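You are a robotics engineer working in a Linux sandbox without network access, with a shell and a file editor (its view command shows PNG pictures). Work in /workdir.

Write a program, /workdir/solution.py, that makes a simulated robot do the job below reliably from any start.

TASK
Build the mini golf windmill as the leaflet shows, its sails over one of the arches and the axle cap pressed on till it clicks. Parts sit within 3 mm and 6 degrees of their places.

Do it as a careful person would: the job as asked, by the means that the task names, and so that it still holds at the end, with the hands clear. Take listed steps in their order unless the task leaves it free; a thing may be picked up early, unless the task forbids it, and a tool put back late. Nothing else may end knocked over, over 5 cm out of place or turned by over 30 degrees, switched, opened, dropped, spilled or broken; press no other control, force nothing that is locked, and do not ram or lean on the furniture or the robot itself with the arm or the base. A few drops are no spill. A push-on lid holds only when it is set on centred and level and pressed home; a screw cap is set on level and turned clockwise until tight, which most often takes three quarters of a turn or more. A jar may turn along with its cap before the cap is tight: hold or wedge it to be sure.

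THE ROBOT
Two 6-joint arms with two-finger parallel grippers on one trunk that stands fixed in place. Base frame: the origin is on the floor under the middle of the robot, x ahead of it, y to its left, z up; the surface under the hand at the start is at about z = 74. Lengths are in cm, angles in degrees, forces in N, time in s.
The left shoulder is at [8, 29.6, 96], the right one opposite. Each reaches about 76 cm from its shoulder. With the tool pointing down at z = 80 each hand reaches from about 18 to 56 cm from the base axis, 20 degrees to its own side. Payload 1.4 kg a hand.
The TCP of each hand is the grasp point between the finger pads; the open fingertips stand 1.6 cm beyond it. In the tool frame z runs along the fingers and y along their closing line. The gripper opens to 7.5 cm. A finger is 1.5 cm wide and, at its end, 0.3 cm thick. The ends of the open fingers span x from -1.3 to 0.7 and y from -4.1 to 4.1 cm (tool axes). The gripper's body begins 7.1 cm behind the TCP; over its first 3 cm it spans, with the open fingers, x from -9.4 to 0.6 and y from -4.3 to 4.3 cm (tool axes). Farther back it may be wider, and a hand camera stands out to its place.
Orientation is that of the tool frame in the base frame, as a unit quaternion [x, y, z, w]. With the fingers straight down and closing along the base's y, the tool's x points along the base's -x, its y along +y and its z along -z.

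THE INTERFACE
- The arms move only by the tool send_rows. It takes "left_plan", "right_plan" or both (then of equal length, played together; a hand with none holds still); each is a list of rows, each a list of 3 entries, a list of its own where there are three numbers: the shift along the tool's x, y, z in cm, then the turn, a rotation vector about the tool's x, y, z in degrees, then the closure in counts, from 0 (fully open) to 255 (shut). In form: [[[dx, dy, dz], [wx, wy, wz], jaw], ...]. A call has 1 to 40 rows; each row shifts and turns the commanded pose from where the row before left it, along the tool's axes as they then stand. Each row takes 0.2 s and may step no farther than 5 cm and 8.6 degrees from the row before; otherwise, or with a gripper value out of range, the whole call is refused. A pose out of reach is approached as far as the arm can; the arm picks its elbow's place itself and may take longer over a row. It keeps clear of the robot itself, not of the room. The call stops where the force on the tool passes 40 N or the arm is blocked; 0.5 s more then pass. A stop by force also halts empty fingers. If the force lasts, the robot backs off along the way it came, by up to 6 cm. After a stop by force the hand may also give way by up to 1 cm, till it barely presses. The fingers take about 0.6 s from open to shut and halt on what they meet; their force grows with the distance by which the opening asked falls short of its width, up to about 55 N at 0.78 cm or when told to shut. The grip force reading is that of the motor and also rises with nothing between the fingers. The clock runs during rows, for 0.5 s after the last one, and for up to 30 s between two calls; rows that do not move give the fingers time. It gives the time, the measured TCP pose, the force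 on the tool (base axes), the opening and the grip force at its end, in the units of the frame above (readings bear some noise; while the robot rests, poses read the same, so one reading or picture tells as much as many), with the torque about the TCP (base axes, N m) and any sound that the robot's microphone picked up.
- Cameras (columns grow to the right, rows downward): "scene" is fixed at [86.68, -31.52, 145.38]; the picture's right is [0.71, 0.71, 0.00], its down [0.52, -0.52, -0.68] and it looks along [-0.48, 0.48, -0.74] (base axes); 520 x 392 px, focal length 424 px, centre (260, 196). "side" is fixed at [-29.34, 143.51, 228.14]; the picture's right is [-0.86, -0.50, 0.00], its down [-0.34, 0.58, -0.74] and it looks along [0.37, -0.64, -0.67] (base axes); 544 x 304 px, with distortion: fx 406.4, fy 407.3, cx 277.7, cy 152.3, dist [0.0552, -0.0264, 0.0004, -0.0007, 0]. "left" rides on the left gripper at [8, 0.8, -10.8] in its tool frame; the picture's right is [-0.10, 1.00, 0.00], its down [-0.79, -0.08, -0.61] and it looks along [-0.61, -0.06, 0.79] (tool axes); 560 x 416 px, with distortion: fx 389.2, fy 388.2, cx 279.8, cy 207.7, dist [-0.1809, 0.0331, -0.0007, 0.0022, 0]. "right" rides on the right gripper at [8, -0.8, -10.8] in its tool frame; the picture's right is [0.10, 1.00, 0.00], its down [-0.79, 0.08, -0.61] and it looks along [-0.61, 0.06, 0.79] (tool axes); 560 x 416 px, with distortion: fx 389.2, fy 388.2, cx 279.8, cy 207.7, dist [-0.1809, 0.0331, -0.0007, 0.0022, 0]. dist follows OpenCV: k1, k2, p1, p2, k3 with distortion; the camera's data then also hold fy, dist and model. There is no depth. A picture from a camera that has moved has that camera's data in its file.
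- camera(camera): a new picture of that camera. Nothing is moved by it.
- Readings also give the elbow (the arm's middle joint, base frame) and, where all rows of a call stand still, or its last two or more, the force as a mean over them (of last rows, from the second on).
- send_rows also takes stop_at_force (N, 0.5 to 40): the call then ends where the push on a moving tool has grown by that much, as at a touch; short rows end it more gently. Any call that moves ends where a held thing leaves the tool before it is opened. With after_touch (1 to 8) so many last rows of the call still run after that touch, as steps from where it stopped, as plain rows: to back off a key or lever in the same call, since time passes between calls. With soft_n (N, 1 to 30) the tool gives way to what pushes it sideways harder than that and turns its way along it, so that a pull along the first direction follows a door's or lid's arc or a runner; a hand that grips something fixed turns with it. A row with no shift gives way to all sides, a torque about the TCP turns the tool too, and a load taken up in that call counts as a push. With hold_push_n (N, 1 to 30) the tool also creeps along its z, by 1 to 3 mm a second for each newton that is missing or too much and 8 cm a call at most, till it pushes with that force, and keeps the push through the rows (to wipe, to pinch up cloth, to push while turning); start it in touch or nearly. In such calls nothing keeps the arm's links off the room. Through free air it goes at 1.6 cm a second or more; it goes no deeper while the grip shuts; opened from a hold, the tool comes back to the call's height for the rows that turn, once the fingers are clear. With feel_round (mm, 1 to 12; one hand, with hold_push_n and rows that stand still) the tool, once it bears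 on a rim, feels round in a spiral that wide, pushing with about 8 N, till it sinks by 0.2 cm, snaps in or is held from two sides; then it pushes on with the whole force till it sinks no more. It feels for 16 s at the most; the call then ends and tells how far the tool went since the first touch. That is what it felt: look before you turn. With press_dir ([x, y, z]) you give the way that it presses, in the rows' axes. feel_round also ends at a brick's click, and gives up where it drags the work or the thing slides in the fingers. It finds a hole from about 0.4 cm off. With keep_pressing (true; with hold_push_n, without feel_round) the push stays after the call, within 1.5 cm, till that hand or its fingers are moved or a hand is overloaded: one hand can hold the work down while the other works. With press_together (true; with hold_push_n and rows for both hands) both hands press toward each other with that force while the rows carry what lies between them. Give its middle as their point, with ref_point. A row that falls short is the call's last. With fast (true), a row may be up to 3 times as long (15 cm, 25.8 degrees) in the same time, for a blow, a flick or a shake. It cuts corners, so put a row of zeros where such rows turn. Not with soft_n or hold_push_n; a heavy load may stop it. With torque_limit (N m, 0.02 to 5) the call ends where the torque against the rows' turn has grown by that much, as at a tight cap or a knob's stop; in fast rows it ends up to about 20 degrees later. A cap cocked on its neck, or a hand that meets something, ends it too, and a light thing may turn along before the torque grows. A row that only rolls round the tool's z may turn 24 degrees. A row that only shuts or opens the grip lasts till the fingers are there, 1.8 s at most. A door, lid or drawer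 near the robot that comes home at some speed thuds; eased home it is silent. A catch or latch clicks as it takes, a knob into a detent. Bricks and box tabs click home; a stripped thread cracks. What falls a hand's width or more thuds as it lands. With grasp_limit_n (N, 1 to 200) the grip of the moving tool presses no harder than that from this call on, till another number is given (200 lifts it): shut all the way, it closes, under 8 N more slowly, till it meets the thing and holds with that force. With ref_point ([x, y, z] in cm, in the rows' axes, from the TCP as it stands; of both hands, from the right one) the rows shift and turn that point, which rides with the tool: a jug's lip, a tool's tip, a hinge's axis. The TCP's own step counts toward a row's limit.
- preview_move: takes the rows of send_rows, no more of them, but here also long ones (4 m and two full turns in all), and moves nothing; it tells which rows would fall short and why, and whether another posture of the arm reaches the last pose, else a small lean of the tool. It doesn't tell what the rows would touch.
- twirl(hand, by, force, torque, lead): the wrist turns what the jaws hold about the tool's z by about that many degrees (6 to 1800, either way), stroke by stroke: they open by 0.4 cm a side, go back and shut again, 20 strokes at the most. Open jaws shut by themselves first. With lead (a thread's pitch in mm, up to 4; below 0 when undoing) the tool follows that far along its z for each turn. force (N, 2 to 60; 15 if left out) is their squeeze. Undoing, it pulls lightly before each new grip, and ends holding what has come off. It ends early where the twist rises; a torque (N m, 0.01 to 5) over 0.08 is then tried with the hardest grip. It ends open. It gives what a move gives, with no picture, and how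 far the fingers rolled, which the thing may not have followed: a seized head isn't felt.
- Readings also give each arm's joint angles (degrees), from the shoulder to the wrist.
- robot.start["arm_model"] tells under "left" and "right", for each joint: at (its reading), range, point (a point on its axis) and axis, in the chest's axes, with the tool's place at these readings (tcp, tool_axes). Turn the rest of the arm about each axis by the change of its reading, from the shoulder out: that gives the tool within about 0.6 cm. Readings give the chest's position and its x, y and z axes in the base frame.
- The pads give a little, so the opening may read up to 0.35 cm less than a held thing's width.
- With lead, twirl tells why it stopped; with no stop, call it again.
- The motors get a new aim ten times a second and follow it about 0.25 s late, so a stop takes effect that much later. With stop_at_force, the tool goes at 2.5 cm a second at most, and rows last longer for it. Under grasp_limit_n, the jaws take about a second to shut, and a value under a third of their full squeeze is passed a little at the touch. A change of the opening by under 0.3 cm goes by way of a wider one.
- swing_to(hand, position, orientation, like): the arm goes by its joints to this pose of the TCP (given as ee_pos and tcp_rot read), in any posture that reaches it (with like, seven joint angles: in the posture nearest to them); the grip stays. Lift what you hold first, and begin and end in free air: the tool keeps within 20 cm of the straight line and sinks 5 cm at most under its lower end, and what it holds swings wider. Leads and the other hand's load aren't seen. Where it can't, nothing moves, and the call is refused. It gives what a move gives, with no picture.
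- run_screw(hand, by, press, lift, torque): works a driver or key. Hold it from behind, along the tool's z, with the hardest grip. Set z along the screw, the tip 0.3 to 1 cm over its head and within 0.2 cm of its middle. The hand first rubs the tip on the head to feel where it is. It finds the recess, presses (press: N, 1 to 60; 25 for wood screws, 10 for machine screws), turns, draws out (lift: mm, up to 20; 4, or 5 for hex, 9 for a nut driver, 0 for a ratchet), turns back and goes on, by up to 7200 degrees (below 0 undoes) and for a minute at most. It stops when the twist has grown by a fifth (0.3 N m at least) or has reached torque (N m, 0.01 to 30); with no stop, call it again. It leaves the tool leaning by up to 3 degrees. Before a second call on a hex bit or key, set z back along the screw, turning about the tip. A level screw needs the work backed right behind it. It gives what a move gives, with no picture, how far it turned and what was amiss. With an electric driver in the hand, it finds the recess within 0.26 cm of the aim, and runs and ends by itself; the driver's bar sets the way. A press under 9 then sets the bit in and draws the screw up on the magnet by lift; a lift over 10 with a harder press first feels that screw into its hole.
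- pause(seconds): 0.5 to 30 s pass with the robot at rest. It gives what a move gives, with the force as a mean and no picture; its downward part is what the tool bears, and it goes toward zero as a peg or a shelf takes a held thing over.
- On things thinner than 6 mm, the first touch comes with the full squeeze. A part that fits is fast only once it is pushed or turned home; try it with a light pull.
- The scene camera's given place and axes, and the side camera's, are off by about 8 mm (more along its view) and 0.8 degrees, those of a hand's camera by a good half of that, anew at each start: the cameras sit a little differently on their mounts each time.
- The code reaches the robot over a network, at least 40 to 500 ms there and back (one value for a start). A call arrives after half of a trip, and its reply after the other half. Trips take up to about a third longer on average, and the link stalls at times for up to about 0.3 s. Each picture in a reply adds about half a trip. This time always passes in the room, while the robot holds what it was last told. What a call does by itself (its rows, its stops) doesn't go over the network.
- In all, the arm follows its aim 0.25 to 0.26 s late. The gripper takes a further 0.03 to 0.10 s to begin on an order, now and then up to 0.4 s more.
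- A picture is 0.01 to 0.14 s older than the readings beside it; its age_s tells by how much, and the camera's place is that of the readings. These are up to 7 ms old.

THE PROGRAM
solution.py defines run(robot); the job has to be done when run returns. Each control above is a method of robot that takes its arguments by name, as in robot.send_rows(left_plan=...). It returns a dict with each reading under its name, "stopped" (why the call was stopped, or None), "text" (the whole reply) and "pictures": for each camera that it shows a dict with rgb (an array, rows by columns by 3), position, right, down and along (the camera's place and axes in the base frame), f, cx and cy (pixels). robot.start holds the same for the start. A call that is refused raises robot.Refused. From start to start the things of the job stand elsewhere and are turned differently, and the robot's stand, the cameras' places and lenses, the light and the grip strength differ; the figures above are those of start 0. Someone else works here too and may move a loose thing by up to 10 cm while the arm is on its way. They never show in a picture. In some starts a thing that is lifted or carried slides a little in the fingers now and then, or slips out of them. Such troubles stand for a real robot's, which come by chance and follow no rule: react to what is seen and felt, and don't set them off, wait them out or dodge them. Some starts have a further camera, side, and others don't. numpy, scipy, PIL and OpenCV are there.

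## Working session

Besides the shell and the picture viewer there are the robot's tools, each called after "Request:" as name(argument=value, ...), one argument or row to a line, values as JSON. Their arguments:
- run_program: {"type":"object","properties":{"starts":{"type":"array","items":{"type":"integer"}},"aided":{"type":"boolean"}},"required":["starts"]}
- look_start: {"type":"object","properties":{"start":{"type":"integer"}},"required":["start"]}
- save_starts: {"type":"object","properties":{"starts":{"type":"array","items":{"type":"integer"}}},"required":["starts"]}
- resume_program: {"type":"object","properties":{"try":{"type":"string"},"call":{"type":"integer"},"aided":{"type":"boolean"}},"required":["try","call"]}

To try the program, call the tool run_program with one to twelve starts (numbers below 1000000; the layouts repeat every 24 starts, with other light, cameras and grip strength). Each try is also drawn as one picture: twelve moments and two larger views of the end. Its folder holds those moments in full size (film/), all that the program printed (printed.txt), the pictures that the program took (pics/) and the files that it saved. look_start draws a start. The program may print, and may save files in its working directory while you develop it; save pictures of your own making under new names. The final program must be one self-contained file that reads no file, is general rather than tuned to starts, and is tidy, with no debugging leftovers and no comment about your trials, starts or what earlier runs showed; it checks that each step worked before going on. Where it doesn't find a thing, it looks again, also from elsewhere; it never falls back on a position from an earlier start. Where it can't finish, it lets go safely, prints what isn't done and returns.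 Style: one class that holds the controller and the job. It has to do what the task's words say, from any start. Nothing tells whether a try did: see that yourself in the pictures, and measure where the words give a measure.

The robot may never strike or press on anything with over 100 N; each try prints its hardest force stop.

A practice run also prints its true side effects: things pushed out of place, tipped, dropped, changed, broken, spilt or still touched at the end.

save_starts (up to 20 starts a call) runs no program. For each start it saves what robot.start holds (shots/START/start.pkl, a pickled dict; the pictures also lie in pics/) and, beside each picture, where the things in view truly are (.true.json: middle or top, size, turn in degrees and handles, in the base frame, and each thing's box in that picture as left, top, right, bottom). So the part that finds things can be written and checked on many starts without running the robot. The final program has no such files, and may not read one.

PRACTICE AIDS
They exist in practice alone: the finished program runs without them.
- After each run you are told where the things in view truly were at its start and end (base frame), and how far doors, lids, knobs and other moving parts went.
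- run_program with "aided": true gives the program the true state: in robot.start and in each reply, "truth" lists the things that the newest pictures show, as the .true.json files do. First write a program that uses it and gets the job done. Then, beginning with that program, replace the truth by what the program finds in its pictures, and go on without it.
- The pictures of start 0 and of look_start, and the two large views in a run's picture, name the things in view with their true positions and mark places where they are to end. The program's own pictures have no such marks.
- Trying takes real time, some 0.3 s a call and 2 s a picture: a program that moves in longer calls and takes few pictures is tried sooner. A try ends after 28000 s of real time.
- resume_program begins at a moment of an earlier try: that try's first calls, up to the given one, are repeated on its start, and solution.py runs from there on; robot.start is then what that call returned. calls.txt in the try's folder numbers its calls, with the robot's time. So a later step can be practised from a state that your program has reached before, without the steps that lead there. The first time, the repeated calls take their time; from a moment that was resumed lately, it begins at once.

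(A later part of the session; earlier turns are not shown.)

```bash
cd /workdir && cat src/h_class.py
```

```text
# ---------------------------------------------------------------- the job

Trouble = RuntimeError


class WindmillBuilder:
    """Controls both arms and carries out the leaflet's steps."""

    def __init__(self, robot):
        self.robot = robot
        self.rng = np.random.default_rng(0)
        self.arms = {name: make_arm(robot.start, name) for name in ("left", "right")}
        self.fixed = {name: None for name in robot.start["pictures"] if name not in self.arms}
        self.casts, self.sounds, self.stand_margin = {}, "", 0.8
        self.bodies = {body.name: body for body in make_kit()}
        self.board, self.base, *self.parts = self.bodies.values()
        self.read(robot.start)

    # ------------------------------------------------------------ moving

    def other(self, arm):
        return self.arms["left" if arm.name == "right" else "right"]

    def read(self, reply):
        self.reply = reply
        self.sounds += reply.get("heard") or ""
        for arm in self.arms.values():
            R = Rotation.from_quat(reply[arm.name + "_tcp_rot"]).as_matrix()
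            set_motors(arm, solve(arm, inv(arm.chest) @ pose(reply[arm.name + "_ee_pos"], R)))
            arm.width, arm.force = reply[arm.name + "_width"], np.array(reply[arm.name + "_wrist_force"])

    @staticmethod
    def rows(arm, commands):
        poses = frames(arm, np.vstack([arm.command, commands]))[:, 6]
        return {arm.name + "_plan": [[step[:3, 3].tolist(), np.degrees(rotvec(step)).tolist(), arm.jaw]
                                     for step in inv(poses[:-1]) @ poses[1:]]}

    def send(self, arm, commands, **options):
        """Sends commands for the motors as rows of tool steps."""
        low, high = arm.limits + [[DEGREE], [-DEGREE]]
        commands = np.clip(commands, np.maximum(low, [-9, -9, 18 * DEGREE, -9, -9, -9]), high)
        for chunk in np.array_split(commands, (len(commands) + 39) // 40):
            self.read(self.robot.send_rows(**self.rows(arm, chunk), **options))
            arm.command = chunk[-1]
            self.log("send", arm.name, len(chunk), "lag", (arm.command - arm.motors) / DEGREE, "F", arm.force, "w", arm.width, self.reply["stopped"], lvl=2)  #dbg
            if self.reply["stopped"]:
                arm.command, arm.in_step = arm.motors, False
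                raise Trouble(f"the {arm.name} arm was stopped: {self.reply['stopped']}")

    def follow(self, arm, commands):
        """Sends commands that nothing should resist, and checks that the arm has got there."""
        self.send(arm, commands)
        if (abs(arm.command - arm.motors) > np.radians([1.2, 2, 2, 3, 3, 3])).any():
            self.get_in_step(arm)
            raise Trouble(f"the {arm.name} arm fell short")

    def get_in_step(self, arm):
        """Gives the arm a command in absolute terms, from which later rows are counted."""
        T = arm.chest @ frames(arm, arm.motors)[6]
        arm.command = arm.motors
        self.read(self.robot.swing_to(hand=arm.name, position=T[:3, 3].tolist(),
                                      orientation=Rotation.from_matrix(T[:3, :3]).as_quat().tolist()))
        arm.in_step = True

    def glide(self, arm, goal, speed=4.0):
        """Moves the tool along a straight line, at so many cm a second."""
        d = gap(goal, arm.tool)
        count = int(max(norm(d[:3]) / (0.2 * speed), norm(d[3:]) / (3 * DEGREE))) + 1
        path = joints_for(arm, nudge(arm.tool, np.linspace(0, d, count + 1)[1:]))
        if not np.isfinite(path).all():
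            raise Trouble("the straight way is out of reach")
        lag = np.clip(arm.command - arm.motors, -DEGREE, DEGREE)
        self.follow(arm, np.array([motors_for(arm, q) for q in path]) + lag)

    def creep(self, arm, goal, point, way, step=0.2, limit=8.0, steer=0.7):
        """Moves a point of the tool to its goal in short steps along `way`, and steers it onto its
        line at each: the joints' friction makes the arm exact only while it keeps its direction.
        False if the way was barred by more than `limit` newtons."""
        goal, lead, arm.way_out = goal @ pose(point), 0.0, -way
        miss = gap(goal, arm.tool @ pose(point))
        while miss[:3] @ way > 0.08:
            ahead = miss[:3] @ way
            stride = min(max(step, 0.3 * ahead), ahead)
            J = jacobian(arm, arm.q, apply(arm.tool, point))
            lag = J @ (arm.command - arm.motors)
            aside, tilt = across(lag[:3] + steer * miss[:3], way), lag[3:] + 0.5 * steer * miss[3:]
            lag = np.r_[limited(aside, 0.5) + way * (lag[:3] @ way + stride), limited(tilt, 1.3 * DEGREE)]
            command = arm.motors + np.linalg.solve(J, lag)
            self.send(arm, np.linspace(arm.command, command, 2 + int(stride / 0.5))[1:])
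            miss = gap(goal, arm.tool @ pose(point))
            lead += stride - (ahead - miss[:3] @ way)
            self.log("  creep", dg(miss), "lead %.2f" % lead, arm.force, lvl=2)  #dbg
            if lead > 1.2 or (lead > 0.25 and -arm.force @ way > limit):
                return False
        return True

    def grip(self, arm, width, **options):
        arm.jaw = int(np.clip(255 * (1 - width / OPENING), 0, 255))
        self.send(arm, np.array([arm.command] * 2), **options)

    def open(self, arm, width=OPENING):
        """Sets the empty fingers to this width, where they have room for it."""
        self.back_off(arm)
        if abs(arm.width - min(width, OPENING)) > 0.15:
            self.grip(arm, width)

    # ------------------------------------------------------------ planning moves

    def stand(self, margin=0.0):
        """The robot's own platform and mast."""
        left, right = (apply(arm.base, arm.links[0]) for arm in self.arms.values())
        y = unit(across(left - right, Z))
        frame = inv(pose((left + right) / 2, axes_of(np.cross(y, Z), y, Z)))
        return [piece @ frame - [0, 0, 0, margin]
                for piece in (box((-30, 10), (-42, 42), (-18, -11.5)), box((-10, -2), (-4, 4), (-18, 60)))]

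    def obstacles(self, *without):
        """The table, the leaflet's easel, the robot's stand and every thing whose place is known."""
        hulls = [box((-99, 99), (-99, 99), (-50, 0)),
                 box((0, 30), (-25, 25), (-20, 32)) @ inv(pose(17 * X, turn(Y, 28.8))),
                 *self.stand(self.stand_margin)]
        held = [arm.held for arm in self.arms.values()]
        return hulls + [h for body in self.known() if body not in held + list(without)
                        for h in hulls_of(body)]

    @staticmethod
    def clutter():
        """The table beyond the board's ends, where other things may lie."""
        heap = np.array([[x, y, z] for x in (-15, 35) for y, z in ((29, 0), (29, 2), (35, 8), (70, 8))])
        return [hull(heap), hull(heap * [1, -1, 1])]

    def load(self, arm):
        points = apply(arm.grip, arm.held.shape.points) if arm.held else np.zeros((0, 3))
        return points[::len(points) // 120 + 1]

    def route(self, arm, goal):
        """Postures between which the arm can go to the goal in straight lines of its joints."""
        other = self.other(arm)
        hulls = self.obstacles() + self.clutter() + arm_hulls(other, other.q, other.width)

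        def room(q):
            return clearance(arm, q, arm.width, hulls, self.load(arm))[0]

        nodes = ends = np.array([arm.q, goal])
        room_at_ends = room(ends)

        @functools.cache
        def clear(i, k):
            line = np.linspace(nodes[i], nodes[k], int(norm(nodes[k] - nodes[i]) / (2 * DEGREE)) + 3)
            need = (room_at_ends - 0.1 + 5 * norm(line[:, None] - ends, axis=2)).min(1).clip(None, 1.8)
            return all((room(line[some]) > need[some]).all() for some in (slice(1, None, 5), slice(None)))

        if clear(0, 1):
            return [goal]
        middles = tool_at(arm, arm.q + self.rng.uniform(-0.3, 1.3, (300, 1)).clip(0, 1) * (goal - arm.q))
        sizes = self.rng.uniform(0.3, 1.1, (300, 1))
        vias = joints_for(arm, shifted(middles, sizes * self.rng.normal([-3, 0, 9], [7, 8, 6], (300, 3))))
        vias = vias + sizes ** 3 * self.rng.normal(0, [0, 0, 0, 0.3, 0.3, 0.3], vias.shape)
        vias = vias[strain(arm, vias) < 0.7 + strain(arm, ends).clip(None, 1).max()]
        nodes = np.vstack([ends, vias[room(vias) > 2.2][:100]])
        lengths = (norm((nodes[:, None] - nodes) * [2, 2, 2, 1, 1, 0.5], axis=2) + 0.3)
        for _ in range(400):
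            before, path = dijkstra(lengths, indices=0, return_predecessors=True)[1], [1]
            while path[0] > 0:
                path.insert(0, before[path[0]])
            if path[0] < 0:
                break
            blocked = next((edge for edge in zip(path, path[1:]) if not clear(*sorted(edge))), None)
            if not blocked:
                return list(nodes[path[1:]])
            lengths[blocked] = lengths[blocked[::-1]] = np.inf
        if other.held or self.is_withdrawn(other) or np.array_equal(goal, arm.home):
            raise Trouble(f"the {arm.name} arm has no free way")
        self.withdraw(other)
        return self.route(arm, goal)

    def travel(self, arm, goal):
        """Goes to a posture through free air."""
        self.back_off(arm)
        stops, path = [arm.q] + self.route(arm, goal), []
        for a, b in zip(stops, stops[1:]):
            poses = tool_at(arm, np.linspace(a, b, 11))
            steps = inv(poses[:-1]) @ poses[1:]
            count = 3 + int(10 * max(norm(steps[:, :3, 3], axis=1).max() / 3.2,
                                     norm(rotvec(steps), axis=1).max() / (6 * DEGREE)))
            pace = np.minimum(3, 1 + np.minimum(np.arange(count), np.arange(count)[::-1])).cumsum()
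            path += list(a + np.outer(pace / pace[-1], b - a))
        commands = np.array([motors_for(arm, q) for q in path])
        preview = self.robot.preview_move(**self.rows(arm, commands[::-(len(path) // 40 + 1)][::-1]))
        self.log("travel", arm.name, len(stops) - 1, len(path), goal / DEGREE, tool_at(arm, goal)[:3, 3])  #dbg
        if "every row is in reach" not in preview["text"]:
            self.log(preview["text"][:400], lvl=0)  #dbg
            self.stand_margin += 0.3 * ("robot's body" in preview["text"])
            raise Trouble(f"the {arm.name} arm can't go the planned way")
        self.follow(arm, commands)

    def viewpoint(self, arm, target, prefer, distances=(26, 33), avoid=()):
        """A posture from which the hand's camera sees the target. `prefer` gives a cost for each
        direction from the target to the camera."""
        grid = np.meshgrid(np.arange(0, 360, 20), [10, 22, 35, 50, 65, 80], np.arange(-120, 121, 30), distances)
        azimuth, elevation, roll, away = (g.ravel() + self.rng.uniform(-2, 2, g.size) for g in grid)
        sight = turn(Z, azimuth) @ turn(Y, 90 + elevation) @ turn(Z, roll)
        R, back = sight @ turn(Y, 28), -sight[:, :, 2]
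        q = joints_for(arm, pose(target + back * away[:, None] - R @ arm.mount[:3, 3], R))
        cost = strain(arm, q) + prefer(back) + 0.015 * away + 0.08 * np.nan_to_num(norm(q - arm.q, axis=1))
        best = np.argsort(cost)[:min(600, np.isfinite(cost).sum())]
        if len(best):
            other = self.other(arm)
            hulls = self.obstacles() + arm_hulls(other, other.q, other.width) + list(avoid)
            room = clearance(arm, q[best], arm.width, hulls + self.clutter(), self.load(arm))[0]
            for i in best[room > 3]:
                if not screened(target + back[[i]] * 7, target + back[i] * away[i], hulls)[0]:
                    return q[i]
        raise Trouble(f"the {arm.name} hand has no place to look from")

    # ------------------------------------------------------------ looking

    def known(self):
        return [body for body in self.bodies.values() if body.T is not None]

    def picture(self, name):
        view = make_view(name, self.robot.camera(camera=name)["pictures"][name], self.casts.get(name, 0))
        arm = self.arms.get(name)
        if arm:
            view.T, terms = arm.tool @ arm.mount, camera_terms(arm)
            view.cov = terms @ arm.cov @ terms.T + spread(0.025, 0.09)
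        elif self.fixed[name]:
            view.T, view.cov = self.fixed[name].T, self.fixed[name].cov + spread(0.03, 0.02)
        robot = self.stand() + [h for arm in self.arms.values()
                                for h in arm_hulls(arm, arm.q, arm.width, loaded=False)]
        view.screens = [h @ view.T for h in robot]
        return view

    def balance(self, view):
        """Takes the camera's colour cast from the board and the green of the base."""
        casts = []
        for colour, top, half in (("board", pose(Z * BOARD_TOP), [14, 26, 0]),
                                  ("green", self.base.T, [6, 9, 0])):
            points = apply(top, 0.01 * Z + self.rng.uniform(-1, 1, (300, 3)) * half)
            points = points[sees(view, points, self.known())]
            if len(points) > 40:
                tones = np.median(sample(view.tones, project(view, points)), 0)
                casts.append(tones - COLOURS[colour][:3])
        if len(casts) == 2:
            self.casts[view.name] = np.mean(casts, 0)
            view.tones -= self.casts[view.name]

    def calibrate(self, arm, view):
        """Finds how the camera sits on its mount from the outline of the open fingers."""
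        own = Record(**{**vars(view), "T": arm.mount, "cov": arm.cov[30:, 30:] + spread(0.04, 0.1),
                        "screens": []})
        before = own.cov
        fingers = Record(name="fingers", shape=finger_shape(arm.side, arm.width), T=pose(),
                         cov=spread(0.002, 0.01))
        fit([own], [fingers], seek=[own])
        self.log("mount", arm.name, round(own.share, 2), dg(gap(own.T, arm.told_mount)))  #dbg
        if own.share > 0.85:
            learn(arm, np.eye(36)[30:], before, gap(own.T, arm.mount), own.cov)
        return own.share > 0.85

    def look(self, *names, seek=()):
        """Takes pictures and fits the cameras and all known things to them. The things in `seek`
        may be as far off as their covariances say."""
        self.read(self.robot.pause(seconds=0.5))
        views, bodies, trusted = [self.picture(name) for name in names], self.known(), []
        self.board.cov = spread(0.002, 0.005)
        for part in bodies[1:]:
            part.cov = part.cov + spread(0.03, [0.3, 0.3, 0 if part.kind == "tube" else 0.3], part.T)
        priors = [(view.T, view.cov) for view in views]
        fit(views, bodies, seek=views + list(seek))
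        for view, (T, cov) in zip(views, priors):
            self.log("look", view.name, "%.2f of %d" % (view.share, view.expected), dg(gap(view.T, T)), view=view)  #dbg
            if view.share < 0.55 or view.expected < 20:
                view.T, view.cov = T, cov
                continue
            trusted.append(view)
            if view.name not in self.casts:
                self.balance(view)
            if view.name in self.fixed:
                self.fixed[view.name] = view
                continue
            arm = self.arms[view.name]
            held, arm.held = arm.held, None
            learn(arm, camera_terms(arm), cov, gap(view.T, T), view.cov)
            arm.held = held
        for arm in self.arms.values():
            if arm.held:
                arm.grip = inv(arm.tool) @ arm.held.T
        self.log("   ", " ".join("%s %.2f/%d" % (b.name[:2] + b.kind[:4], b.share, b.expected) for b in bodies if b.expected > 3))  #dbg
        return trusted

    def look_at(self, arm, target, direction=Z, distances=(33, 40)):
        self.open(arm)
        self.travel(arm, self.viewpoint(arm, target, lambda back: 3 * (1 - back @ unit(direction)), distances))
        return self.look(arm.name)

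    def ground(self, xy):
        """The height of the table, the board or the block on it under each place."""
        height = np.zeros(len(xy))
        for body in (self.board, self.base):
            local = apply(inv(body.T), np.c_[xy, height])[:, :2]
            for solid in body.shape.solids:
                inside = ((local > solid.outline.min(0)) & (local < solid.outline.max(0))).all(1)
                height[inside] = body.T[2, 3] + solid.high
        return height

    def detect(self, part, views, middle=(0, 0), half=(24, 38)):
        """Searches the views for a loose part in each way that it can lie. True if it is found."""
        part.T = None
        others, points = self.known(), part.shape.points
        centre = (points.min(0) + points.max(0)) / 2
        size = norm(points - centre, axis=1).max()
        margin = np.clip(0.12 * size, 0.22, 0.55)
        xy = np.stack(np.meshgrid(*(m + np.arange(-h, h, 1.5 * margin) for m, h in zip(middle, half))), -1)
        xy = xy.reshape(-1, 2)
        for rest in part.rests:
            height = -((points - centre) @ rest[2]).min()
            spots = np.c_[xy, self.ground(xy) + height]
            free = distance(spots, self.obstacles()) > 0.5 * min(height, 1)
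            seen = [free & sees(view, spots + 0.5 * height * Z, others) for view in views]
            upright = abs(rest[2, 2]) > 0.9
            period = {"sails": 90, "deck": 180}.get(part.kind, 1) if upright else 360 / (1 + part.round)
            guesses = []
            for R in turn(Z, np.arange(0, period, np.degrees(2 * margin / size))) @ rest:
                total, weight = np.zeros(len(xy)), np.full(len(xy), 0.15)
                for view, here in zip(views, seen):
                    sharpness = np.minimum(1, view.focal[0] / norm(spots[here] - view.T[:3, 3], axis=1) / 10)
                    total[here] += sharpness * resemblance(view, part.shape, R, spots[here] - R @ centre, margin)
                    weight[here] += sharpness
                scores = total / weight
                guesses += [(scores[i], pose(spots[i] - R @ centre, R)) for i in np.argsort(-scores)[:60]]
            guesses.sort(key=lambda guess: -guess[0])
            tried = []
            for score, T in guesses:
                if len(tried) < 5 and all(norm(apply(T, centre) - apply(t.T, centre)) > 1.5 for t in tried):
                    trial = make_body("trial", part.kind, T, score=score)
                    for _ in range(2):
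                        trial.cov = spread([margin, margin, 0.25], [7, 7, 7])
                        fit([Record(**vars(view)) for view in views], [trial], others, seek=[trial])
                    tried.append(trial)
                    if trial.share > 0.9 and trial.expected > 30:
                        break
            self.log("detect", part.name, *["| %s %.2f %.2f/%d" % (t.T[:3, 3].round(1), t.score, t.share, t.expected) for t in tried])  #dbg
            best = max(tried, key=lambda trial: trial.share * (trial.expected > 15) + trial.score)
            if best.share > 0.8 and best.expected > 15 and best.score > 0.2:
                part.T, part.cov = best.T, best.cov
                return True
        return False

    def find_board(self):
        """Lays the world frame on the board as a fixed camera sees it."""
        xy = np.array(list(itertools.product(np.arange(24, 62, 1.3), np.arange(-26, 26, 1.3))))
        spots, turns = np.c_[xy, np.full(len(xy), TABLE)], turn(Z, np.arange(-16, 17, 4))
        views, trials = [self.picture(name) for name in self.fixed], []
        for view in views:
            scores = np.array([resemblance(view, SHAPES["board with base"], R, spots, 1.0) for R in turns])
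            best = np.unravel_index(scores.argmax(), scores.shape)
            trial = make_body("board", "board with base", pose(spots[best[1]], turns[best[0]]))
            for _ in range(2):
                trial.cov = spread(1.2, [0.8, 0.8, 2.5])
                racked = [make_body(p.name, p.kind, trial.T @ p.T) for p in self.known()[2:]]
                fit([Record(**{**vars(view), "cov": spread(0.01, 0.01)})], [trial], racked, seek=[trial])
            self.log("board", view.name, trial.T[:3, 3], rotvec(trial.T) / DEGREE, "%.2f %.2f/%d" % (scores.max(), trial.share, trial.expected))  #dbg
            trials.append(trial)
        best = max(trials, key=lambda trial: (trial.share - 0.5) * trial.expected)
        if best.share < 0.6 or best.expected < 40:
            return False
        world = inv(pose([*best.T[:2, 3], TABLE], rot(Z * rotvec(best.T))))
        for view in views:
            view.T, view.cov = world @ view.T, spread(1.3, 0.8)
            self.fixed[view.name] = view
        for arm in self.arms.values():
            arm.base = world @ arm.base
            set_motors(arm, arm.motors)
        return True

    def scan(self, lean=0.0):
        """Views of the whole work place from all cameras, the hands leaning by chance so much."""
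        for arm in self.arms.values():
            self.withdraw(arm)
        views = self.look(*self.fixed)
        for arm in self.arms.values():
            for target, direction in (([2, 10, 0], [-0.3, 0.1, 1]), ([-11, 4, 0], [0.1, 0.3, 1]),
                                      ([-8, 25, 0], [0, -0.1, 1]), ([9, 24, 0], [-0.6, 0.2, 1])):
                mirror = np.array([1, arm.side, 1])
                seen = self.look_at(arm, target * mirror, direction * mirror + self.rng.normal(0, [lean, lean, 0]))
                if seen and arm.calibrations < 3:
                    arm.calibrations += self.calibrate(arm, seen[0])
                views += seen
            self.withdraw(arm)
        return views

    def survey(self):
        """Finds the board, calibrates both hands on it and finds the loose parts."""
        if not self.find_board():
            raise Trouble("the work board was not found")
        views = self.scan()
        for name in ("sails", "deck", "tube", "cap", "spacer"):
            self.detect(self.bodies[name], views)

    @staticmethod
    def is_withdrawn(arm):
        return norm(arm.q - arm.home) < 8 * DEGREE

    def withdraw(self, arm):
        """Takes the hand up and to its own side."""
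        if not self.is_withdrawn(arm):
            self.travel(arm, arm.home)
```

```bash
cd /workdir && cat src/i_job.py
```

```text
    def search(self, part):
        """Looks for a part that is not where it was: near that place first, then everywhere."""
        last, part.T = part.T, None
        if last is not None:
            spot = last[:3, 3] * [1, 1, 0]
            arm = min(self.arms.values(), key=lambda arm: norm(apply(arm.base, arm.links[0]) - spot))
            self.withdraw(self.other(arm))
            views = []
            for direction in ([-0.2, 0.4, 1], [-0.2, -0.4, 1]):
                views += self.look_at(arm, spot, np.array(direction))
            if self.detect(part, views, spot[:2], (16, 16)):
                return
        for lean in (0, 0.5):
            if self.detect(part, self.scan(lean)):
                return
        raise Trouble(f"the {part.name} is nowhere to be seen")

    # ------------------------------------------------------------ picking up

    def reach_costs(self, arm, tools, widths, hulls, back):
        """The cost of standing at each of the tool poses, and of coming there from `back`."""
        q, before = joints_for(arm, tools), joints_for(arm, shifted(tools, back))
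        cost = strain(arm, q) + 0.5 * strain(arm, before)
        for width in np.unique(widths):
            some = np.isfinite(cost) & (widths == width)
            if some.any():
                room, bulk = np.minimum(clearance(arm, q[some], width, hulls),
                                        clearance(arm, before[some], width, hulls))
                heap = clearance(arm, q[some], width, self.clutter())[1]
                cost[some] += np.where(room < 0, np.inf, np.exp(-bulk.clip(0) / 0.6) + 0.3 * (1 - heap).clip(0))
        return cost

    def seats(self, part):
        """The equal poses in which the part may end, and the way in which it goes there."""
        seat = self.bodies[part.on].T @ part.seat
        return seat @ part.twins, -seat[:3, 2]

    def seat_costs(self, arm, part, grasps, widths):
        """The cost of fitting the part: by how early it is let go, by seat and by grasp."""
        seats, way = self.seats(part)
        return np.array([self.reach_costs(arm, shifted(seats, -way * short)[:, None] @ grasps, widths + 1.2,
                                          self.obstacles(part), -way * (part.gates[0] + 2 - short))
                         + 0.7 * np.sqrt(short) for short in part.shortfalls])

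    def onward_costs(self, part):
        """For each arm, the cost of fitting the part once it is held in each grasp of each twin:
        by that arm itself, or by handing it over."""
        direct = {name: self.seat_costs(arm, part, part.grasps, part.widths).min((0, 1)) + part.costs
                  for name, arm in self.arms.items()}
        costs, grasps = {}, part.twins[:, None] @ part.grasps
        for name, arm in self.arms.items():
            costs[name], taker = np.tile(direct[name], (len(grasps), 1)), direct[self.other(arm).name]
            good = np.argsort(taker)[:max(1, (taker < taker.min() + 1.5).sum())]
            for i in good[::len(good) // 8 + 1]:
                room = hands_apart(grasps, part.widths, part.grasps[i], part.widths[i])
                costs[name] = np.minimum(costs[name], HAND_OVER + taker[i] + part.costs + crowding(room))
        return costs

    def way_up(self, part):
        """The way in which a part is lifted: straight up, unless the robot's stand is near."""
        room = distance(part.T[:3, 3] * [1, 1, 0] + 7 * Z, self.stand())
        return unit(Z + X * np.clip(1 - room / 4.5, 0, 0.8))

    def plan_grasp(self, part):
        """The arm and the grasp that suit both the part's place and its seat best."""
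        options, grasps, onward = [], part.twins[:, None] @ part.grasps, self.onward_costs(part)
        for arm in self.arms.values():
            pick = self.reach_costs(arm, part.T @ grasps, part.widths + 2, self.obstacles(part),
                                    4.5 * self.way_up(part))
            eyes = apply(part.T @ grasps, [arm.mount[:3, 3]]).reshape(-1, 3)
            cost = pick + onward[arm.name] + 0.4 * screened(eyes, part.T[:3, 3], self.stand()).reshape(pick.shape)
            twin, i = np.unravel_index(cost.argmin(), cost.shape)
            options.append((cost.min(), arm, grasps[twin, i], part.widths[i]))
            self.log("plan", part.name, arm.name, "%.2f = %.2f + %.2f" % (cost.min(), pick[twin, i], onward[arm.name][twin, i]), "best %.2f %.2f" % (pick.min(), onward[arm.name].min()), apply(part.grasps[i], PAD), part.grasps[i][:3, 2])  #dbg
        cost, *choice = min(options, key=lambda option: option[0])
        if not np.isfinite(cost):
            raise Trouble(f"no hand can take the {part.name} to its place")
        return choice

    def confirm(self, part, *cameras):
        """Measures a part anew, and looks for it if it is no longer where it was."""
        self.look(*cameras)
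        self.log("confirm", part.name, "%.2f/%d" % (part.share, part.expected), part.T[:3, 3], self.tru(part))  #dbg
        if part.share < 0.65 and part.expected > 12:
            self.search(part)
            raise Trouble(f"the {part.name} had been moved")

    def make_room(self, arm, tools):
        """Takes the other arm away if it stands near these poses of the tool."""
        other = self.other(arm)
        hulls = arm_hulls(other, other.q, other.width)
        if clearance(arm, joints_for(arm, np.array(tools)), OPENING, hulls)[0].min() < 5:
            self.withdraw(other)

    def close_on(self, arm, part, grasp, width):
        """Shuts the fingers on the part. Gives its pose in the tool's frame, or None if they missed."""
        grip = inv(arm.tool) @ part.T
        self.grip(arm, 0, grasp_limit_n=SQUEEZE[part.kind])
        self.log("gripped", arm.width, self.reply[arm.name + "_finger_force"], dg(gap(grip, inv(grasp))))  #dbg
        if max(0.3, width - 0.45) < arm.width < width + 0.3:
            return nudge(inv(grasp), gap(grip, inv(grasp)) * [1, 0, 1, 0, 1, 0])
        self.grip(arm, width + 2)
        return None

    def pick_up(self, part):
        arm, grasp, width = self.plan_grasp(part)
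        tool, lift = part.T @ grasp, self.way_up(part)
        up = unit(across(lift, tool[:3, 1]))
        above = 1.5 + (apply(part.T, part.shape.points) @ up).max() - (apply(tool, FINGER_TIP) @ up).min()
        self.make_room(arm, [tool, shifted(tool, 4.5 * lift)])
        self.open(arm, width + 2)
        self.travel(arm, joints_for(arm, shifted(tool, above * up)))
        for height, step in ((0.7, 0.5), (0, 0.25)):
            self.confirm(part, arm.name)
            if not self.creep(arm, shifted(part.T @ grasp, height * up), PAD, -up, step):
                self.search(part)
                raise Trouble(f"the fingers met something on their way to the {part.name}")
        arm.grip = self.close_on(arm, part, grasp, width)
        if arm.grip is None:
            self.search(part)
            raise Trouble(f"the fingers missed the {part.name}")
        arm.held = part
        self.glide(arm, shifted(arm.tool, 4.5 * lift), speed=2.5)
        arm.way_out = None
        return arm

    def plan_meeting(self, giver, part):
        """A posture in which to offer the held part, and the grasp with which the other hand takes it."""
        taker, grasps = self.other(giver), (part.twins[:, None] @ part.grasps).reshape(-1, 4, 4)
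        widths = np.tile(part.widths, len(part.twins))
        cost = self.onward_costs(part)[taker.name].ravel()
        cost += crowding(hands_apart(grasps, widths, inv(giver.grip), giver.width))
        some = np.argsort(cost + self.rng.random(len(cost)))[:150]
        turns = Rotation.random(3000, random_state=self.rng).as_matrix()
        offers = solve(giver, pose(self.rng.normal([38, 0, 2], [4, 7, 4], (3000, 3)), turns))
        offers = offers[strain(giver, offers) < 0.4]
        offers = offers[clearance(giver, offers, OPENING, self.obstacles(), self.load(giver))[0] > 4]
        tools = (tool_at(giver, offers) @ giver.grip)[:, None] @ grasps[some]
        q = joints_for(taker, np.array([tools, tools @ pose(-5 * Z)]))
        total = cost[some] + strain(taker, q).sum(0) + strain(giver, offers)[:, None]
        for i, k in zip(*np.unravel_index(np.argsort(total, axis=None)[:300], total.shape)):
            hulls = self.obstacles() + arm_hulls(giver, offers[i], giver.width)
            if np.isfinite(total[i, k]) and clearance(taker, q[:, i, k], widths[some[k]] + 2, hulls)[1].min() > 1:
                self.log("MEET", part.name, total[i, k], offers[i] / DEGREE, q[0, i, k] / DEGREE, apply(grasps[some[k]], PAD), lvl=0)  #dbg
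                return offers[i], grasps[some[k]], widths[some[k]]
        raise Trouble(f"the {part.name} lies badly in the fingers")

    def hand_over(self, giver, part):
        taker = self.other(giver)
        offer, grasp, width = self.plan_meeting(giver, part)
        self.withdraw(taker)
        self.travel(giver, offer)
        self.open(taker, width + 2)
        self.travel(taker, joints_for(taker, part.T @ grasp @ pose(-5 * Z)))
        for short, step in ((2.8, 0.5), (0.7, 0.4), (0, 0.25)):
            self.measure(giver, part)
            tool = part.T @ grasp @ pose(-short * Z)
            if not self.creep(taker, tool, PAD, tool[:3, 2], step):
                raise Trouble(f"the fingers met something on their way to the {part.name}")
        taker.grip = self.close_on(taker, part, grasp, width)
        if taker.grip is None:
            raise Trouble(f"the fingers missed the {part.name}")
        giver.held, giver.way_out, taker.held = None, -giver.tool[:3, 2], part
        self.let_go(giver)
        return taker

    # ------------------------------------------------------------ fitting

    def goal_of(self, part):
        """Of the equal poses in which the part may end, the nearest to its present one."""
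        seats, way = self.seats(part)
        goal = seats[norm(gap(seats, part.T)[:, 3:], axis=1).argmin()]
        return goal @ pose(R=rot(Z * part.round * rotvec(inv(goal) @ part.T))), way

    def misfit(self, part):
        """How far the part's leading end is before its seat and beside its way, and its tilt."""
        goal, way = self.goal_of(part)
        d = gap(part.T @ pose(part.tip), goal @ pose(part.tip))
        return np.array([-d[:3] @ way, norm(across(d[:3], way)), norm(d[3:]) / DEGREE])

    def carry(self, arm, part):
        """Brings the part before its seat, with the other hand's camera watching from the side.
        Gives the arm that then holds it, and how far from the seat it will have to let go."""
        seats, way = self.seats(part)
        for hand_overs in range(4):
            cost = self.seat_costs(arm, part, inv(arm.grip)[None], arm.width)
            if cost.min() < HAND_OVER + 1.5 + hand_overs:
                break
            arm = self.hand_over(arm, part)
        else:
            raise Trouble(f"the {part.name} lies badly in the fingers")
        early, i, _ = np.unravel_index(cost.argmin(), cost.shape)
        tools = shifted(seats[i] @ inv(arm.grip), np.outer([part.shortfalls[early], part.gates[0] + 2], -way))
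        postures, other = joints_for(arm, tools), self.other(arm)
        self.make_room(arm, tools)
        self.travel(arm, postures[1])
        target = apply(seats[i], part.tip) - way * min(part.gates[0] + 1, 6)
        side = unit(np.cross(way, apply(tools[0], arm.mount[:3, 3]) - target))
        self.open(other)
        self.travel(other, self.viewpoint(other, target, lambda back: 3 * (1 - abs(back @ side)),
                                          avoid=arm_hulls(arm, postures[0], arm.width)))
        self.log("observer", other.name, unit((other.tool @ other.mount)[:3, 3] - target), "side", side)  #dbg
        return arm, part.shortfalls[early]

    def measure(self, arm, part):
        """Measures the held part and its seat with both hands' cameras."""
        grip, support = arm.grip, self.bodies[part.on]
        for doubt in (1, 4):
            part.cov = doubt ** 2 * spread([0.35, 0.15 / doubt, 0.35], [1, 2, 1], arm.tool)
            support.cov = support.cov + spread(0.06, 0.2)
            self.look(*self.arms, seek=[part])
            self.log("measure", part.name, "%.2f/%d" % (part.share, part.expected), dg(gap(part.T @ pose(part.tip), self.goal_of(part)[0] @ pose(part.tip))), "slid", dg(gap(arm.grip, grip)), self.tru(part))  #dbg
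            if part.share > 0.6:
                return self.misfit(part)
            arm.grip = grip
        raise Trouble(f"the {part.name} is not seen in the fingers")

    def advance(self, arm, part, depth, aside=0.0, **pace):
        """Brings the held part to this distance from its seat, and measures it there."""
        goal, way = self.goal_of(part)
        tool = shifted(goal, aside - way * depth) @ inv(arm.grip)
        if self.misfit(part)[0] < depth - 0.3:
            self.creep(arm, tool, apply(arm.grip, part.tip), -way, step=0.3)
            arm.way_out = -way
        elif not self.creep(arm, tool, apply(arm.grip, part.tip), way, **pace):
            self.relax(arm)
        return self.measure(arm, part)

    def thread(self, arm, part, gate):
        """Leads the held part into the opening that lies this far from its seat."""
        way = self.seats(part)[1]
        for attempt in range(5):
            aside = min(0.07 * attempt, 0.15) * unit(across(self.rng.normal(size=3), way))
            self.advance(arm, part, gate + 0.7, aside, step=0.3)
            if self.advance(arm, part, gate + 0.2, aside, step=0.15)[1] < 0.22 + norm(aside):
                if self.advance(arm, part, gate - 0.6, aside, step=0.15, steer=0.4)[0] < gate - 0.3:
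                    return
            self.log("RETRY", part.name, gate, self.misfit(part), lvl=0)  #dbg
            self.advance(arm, part, gate + 1.3)
        raise Trouble(f"the {part.name} doesn't find its way in")

    def relax(self, arm):
        """Lets the command fall back to where the arm is, so that it no longer presses."""
        self.send(arm, np.linspace(arm.command, arm.motors, 3)[1:])

    @staticmethod
    def push(arm, force):
        """By how much each command has to lead so that the fingertips press with this force."""
        return jacobian(arm, arm.q, apply(arm.tool, PAD))[:3].T @ force / 100 / STIFFNESS

    def press(self, arm, way, force):
        """Presses for a moment."""
        self.send(arm, arm.command + np.outer([0.5, 1, 1, 1, 0.5, 0], self.push(arm, way * force)))

    def touch(self, arms, tools, width, way, body):
        """Brings one of the hands, along the way, to the best of these tool poses on the body."""
        options = []
        for arm in arms:
            other = self.other(arm)
            hulls = self.obstacles(body) + (arm_hulls(other, other.q, other.width) if other.held else [])
            cost = self.reach_costs(arm, body.T @ np.array([t[0] for t in tools]), width, hulls, -2 * way)
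            cost += [t[2] for t in tools]
            options.append((cost.min(), arm, tools[cost.argmin()][0]))
        cost, arm, tool = min(options, key=lambda option: option[0])
        self.log("touch", body.name, arm.name, cost, tool[:3, 2])  #dbg
        if not np.isfinite(cost):
            raise Trouble(f"no hand can bear on the {body.name}")
        if not self.other(arm).held:
            self.make_room(arm, [body.T @ tool])
        self.open(arm, width)
        self.travel(arm, joints_for(arm, shifted(body.T @ tool, -2 * way)))
        self.look(*self.arms)
        self.creep(arm, body.T @ tool, PAD, way, step=0.25)
        return arm

    def click_on(self, arm, cap):
        """Presses the cap home while the other hand's shut fingers back the head."""
        head, way, helper = self.bodies[cap.on], self.seats(cap)[1], self.other(arm)
        self.touch([helper], backstops(helper.side), 0, -way, head)
        self.sounds = ""
        self.creep(arm, shifted(self.goal_of(cap)[0], -0.15 * way) @ inv(arm.grip), PAD, way, steer=0.3)
        line = unit(apply(helper.tool, PAD) - apply(arm.tool, PAD))
        rests = arm.command, helper.command

        def squeeze(force):
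            command = rests[1] + self.push(helper, -line * force)
            rows, helper.command = self.rows(helper, np.linspace(helper.command, command, 3)[1:]), command
            self.send(arm, np.linspace(arm.command, rests[0] + self.push(arm, line * force), 3)[1:], **rows)
            self.log("squeeze", force, arm.force, helper.force, arm.tool[:3, 3], helper.tool[:3, 3])  #dbg

        start = arm.tool[:3, 3]
        for force in range(4, 61, 3):
            squeeze(force)
            if self.sounds or -arm.force @ way > 28 or norm(arm.tool[:3, 3] - start) > 0.6 + 0.02 * force:
                break
        squeeze(force / 2)
        squeeze(0)
        cap.done = "snap" in self.sounds or "click" in self.sounds
        self.relax(arm)
        self.back_off(helper)
        if not cap.done:
            raise Trouble("the cap didn't click")

    def let_go(self, arm):
        arm.held = None
        self.grip(arm, arm.width + 1.2)
        self.back_off(arm)

    def back_off(self, arm):
        """Draws the hand back the way it came, until it has room."""
        if not arm.in_step:
            self.get_in_step(arm)
        way, arm.way_out = arm.way_out, None
        if way is not None:
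            tools = shifted(arm.tool, np.outer(np.arange(1, 12.0), way))
            q = joints_for(arm, tools)
            count = np.isfinite(strain(arm, q)).cumprod().sum()
            if count:
                other = self.other(arm)
                hulls = self.obstacles() + arm_hulls(other, other.q, other.width)
                room = clearance(arm, q[:count], arm.width, hulls, self.load(arm))[0]
                self.glide(arm, tools[room.clip(None, 1.5).argmax()])

    def sits_well(self, part, doubt=0.2):
        """Measures a part that was let go. True if it is in its place."""
        part.cov = spread([0.2, 0.2, doubt], 3, part.T)
        self.look(*self.arms, seek=[part])
        self.log("sits", part.name, "%.2f/%d" % (part.share, part.expected), self.misfit(part), self.tru(part))  #dbg
        return part.share > 0.6 and (self.misfit(part) < [0.22, 0.25, 3]).all()

    def install(self, part):
        """One step of the leaflet."""
        arm = next((arm for arm in self.arms.values() if arm.held is part), None)
        if not arm:
            if part.T is None:
                self.search(part)
            arm = self.pick_up(part)
        (arm, short), way = self.carry(arm, part), self.seats(part)[1]
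        self.save(part.name)  #dbg
        self.measure(arm, part)
        for gate in part.gates:
            self.thread(arm, part, gate)
        if part.kind == "cap":
            self.click_on(arm, part)
        else:
            self.advance(arm, part, short, step=0.3, steer=0.3)
            if part.push and not short:
                self.press(arm, way, part.push)
        self.let_go(arm)
        part.T = shifted(part.T, way * short / 2)
        if not self.sits_well(part, 0.2 + short / 2):
            if part.kind == "arched wall" and part.share > 0.6 and self.misfit(part)[0] < part.gates[-1]:
                self.tamp(part)
            if not self.sits_well(part, 0.5):
                raise Trouble(f"the {part.name} doesn't sit in its place")
        part.T = part.T @ inv(self.goal_of(part)[0]) @ self.seats(part)[0][0]
        part.done = True
        self.log("RESULT", part.name, arm.name, self.misfit(part), self.tru(part))  #dbg
        self.save(part.name + " done")  #dbg

    def tamp(self, part):
        """Pushes an arched wall home with the fingertips."""
        goal, way = self.goal_of(part)
        tools = pinches(WALL_HEIGHT * Z, Y, 4, np.arange(0, 41, 10), floor=WALL_HEIGHT)
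        arm = self.touch(self.arms.values(), tools, 4, way, part)
        self.log("TAMP", self.misfit(part), lvl=0)  #dbg
        self.creep(arm, goal @ inv(part.T) @ arm.tool, PAD, way, step=0.3, steer=0.3)
        self.press(arm, way, part.push)
        part.T = goal
        self.back_off(arm)

    def recover(self):
        """Finds out what has become of a held part after a move went wrong."""
        for arm in self.arms.values():
            if arm.held:
                self.read(self.robot.pause(seconds=1))
                if arm.width < 0.25:
                    part, arm.held = arm.held, None
                    self.search(part)

    def build(self):
        if not any(self.fixed.values()):
            self.survey()
        self.save("survey")  #dbg
        for part in [part for part in self.parts if not part.done]:
            for attempt in range(5):
                try:
                    self.recover()
                    self.install(part)
                    break
                except (Trouble, self.robot.Refused) as trouble:
                    print(f"{part.name}: {trouble}")
                    self.log("TROUBLE", trouble)  #dbg
                    self.save("trouble %d" % _L.n)  #dbg
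            else:
                break
        for arm in self.arms.values():
            self.withdraw(arm)
```

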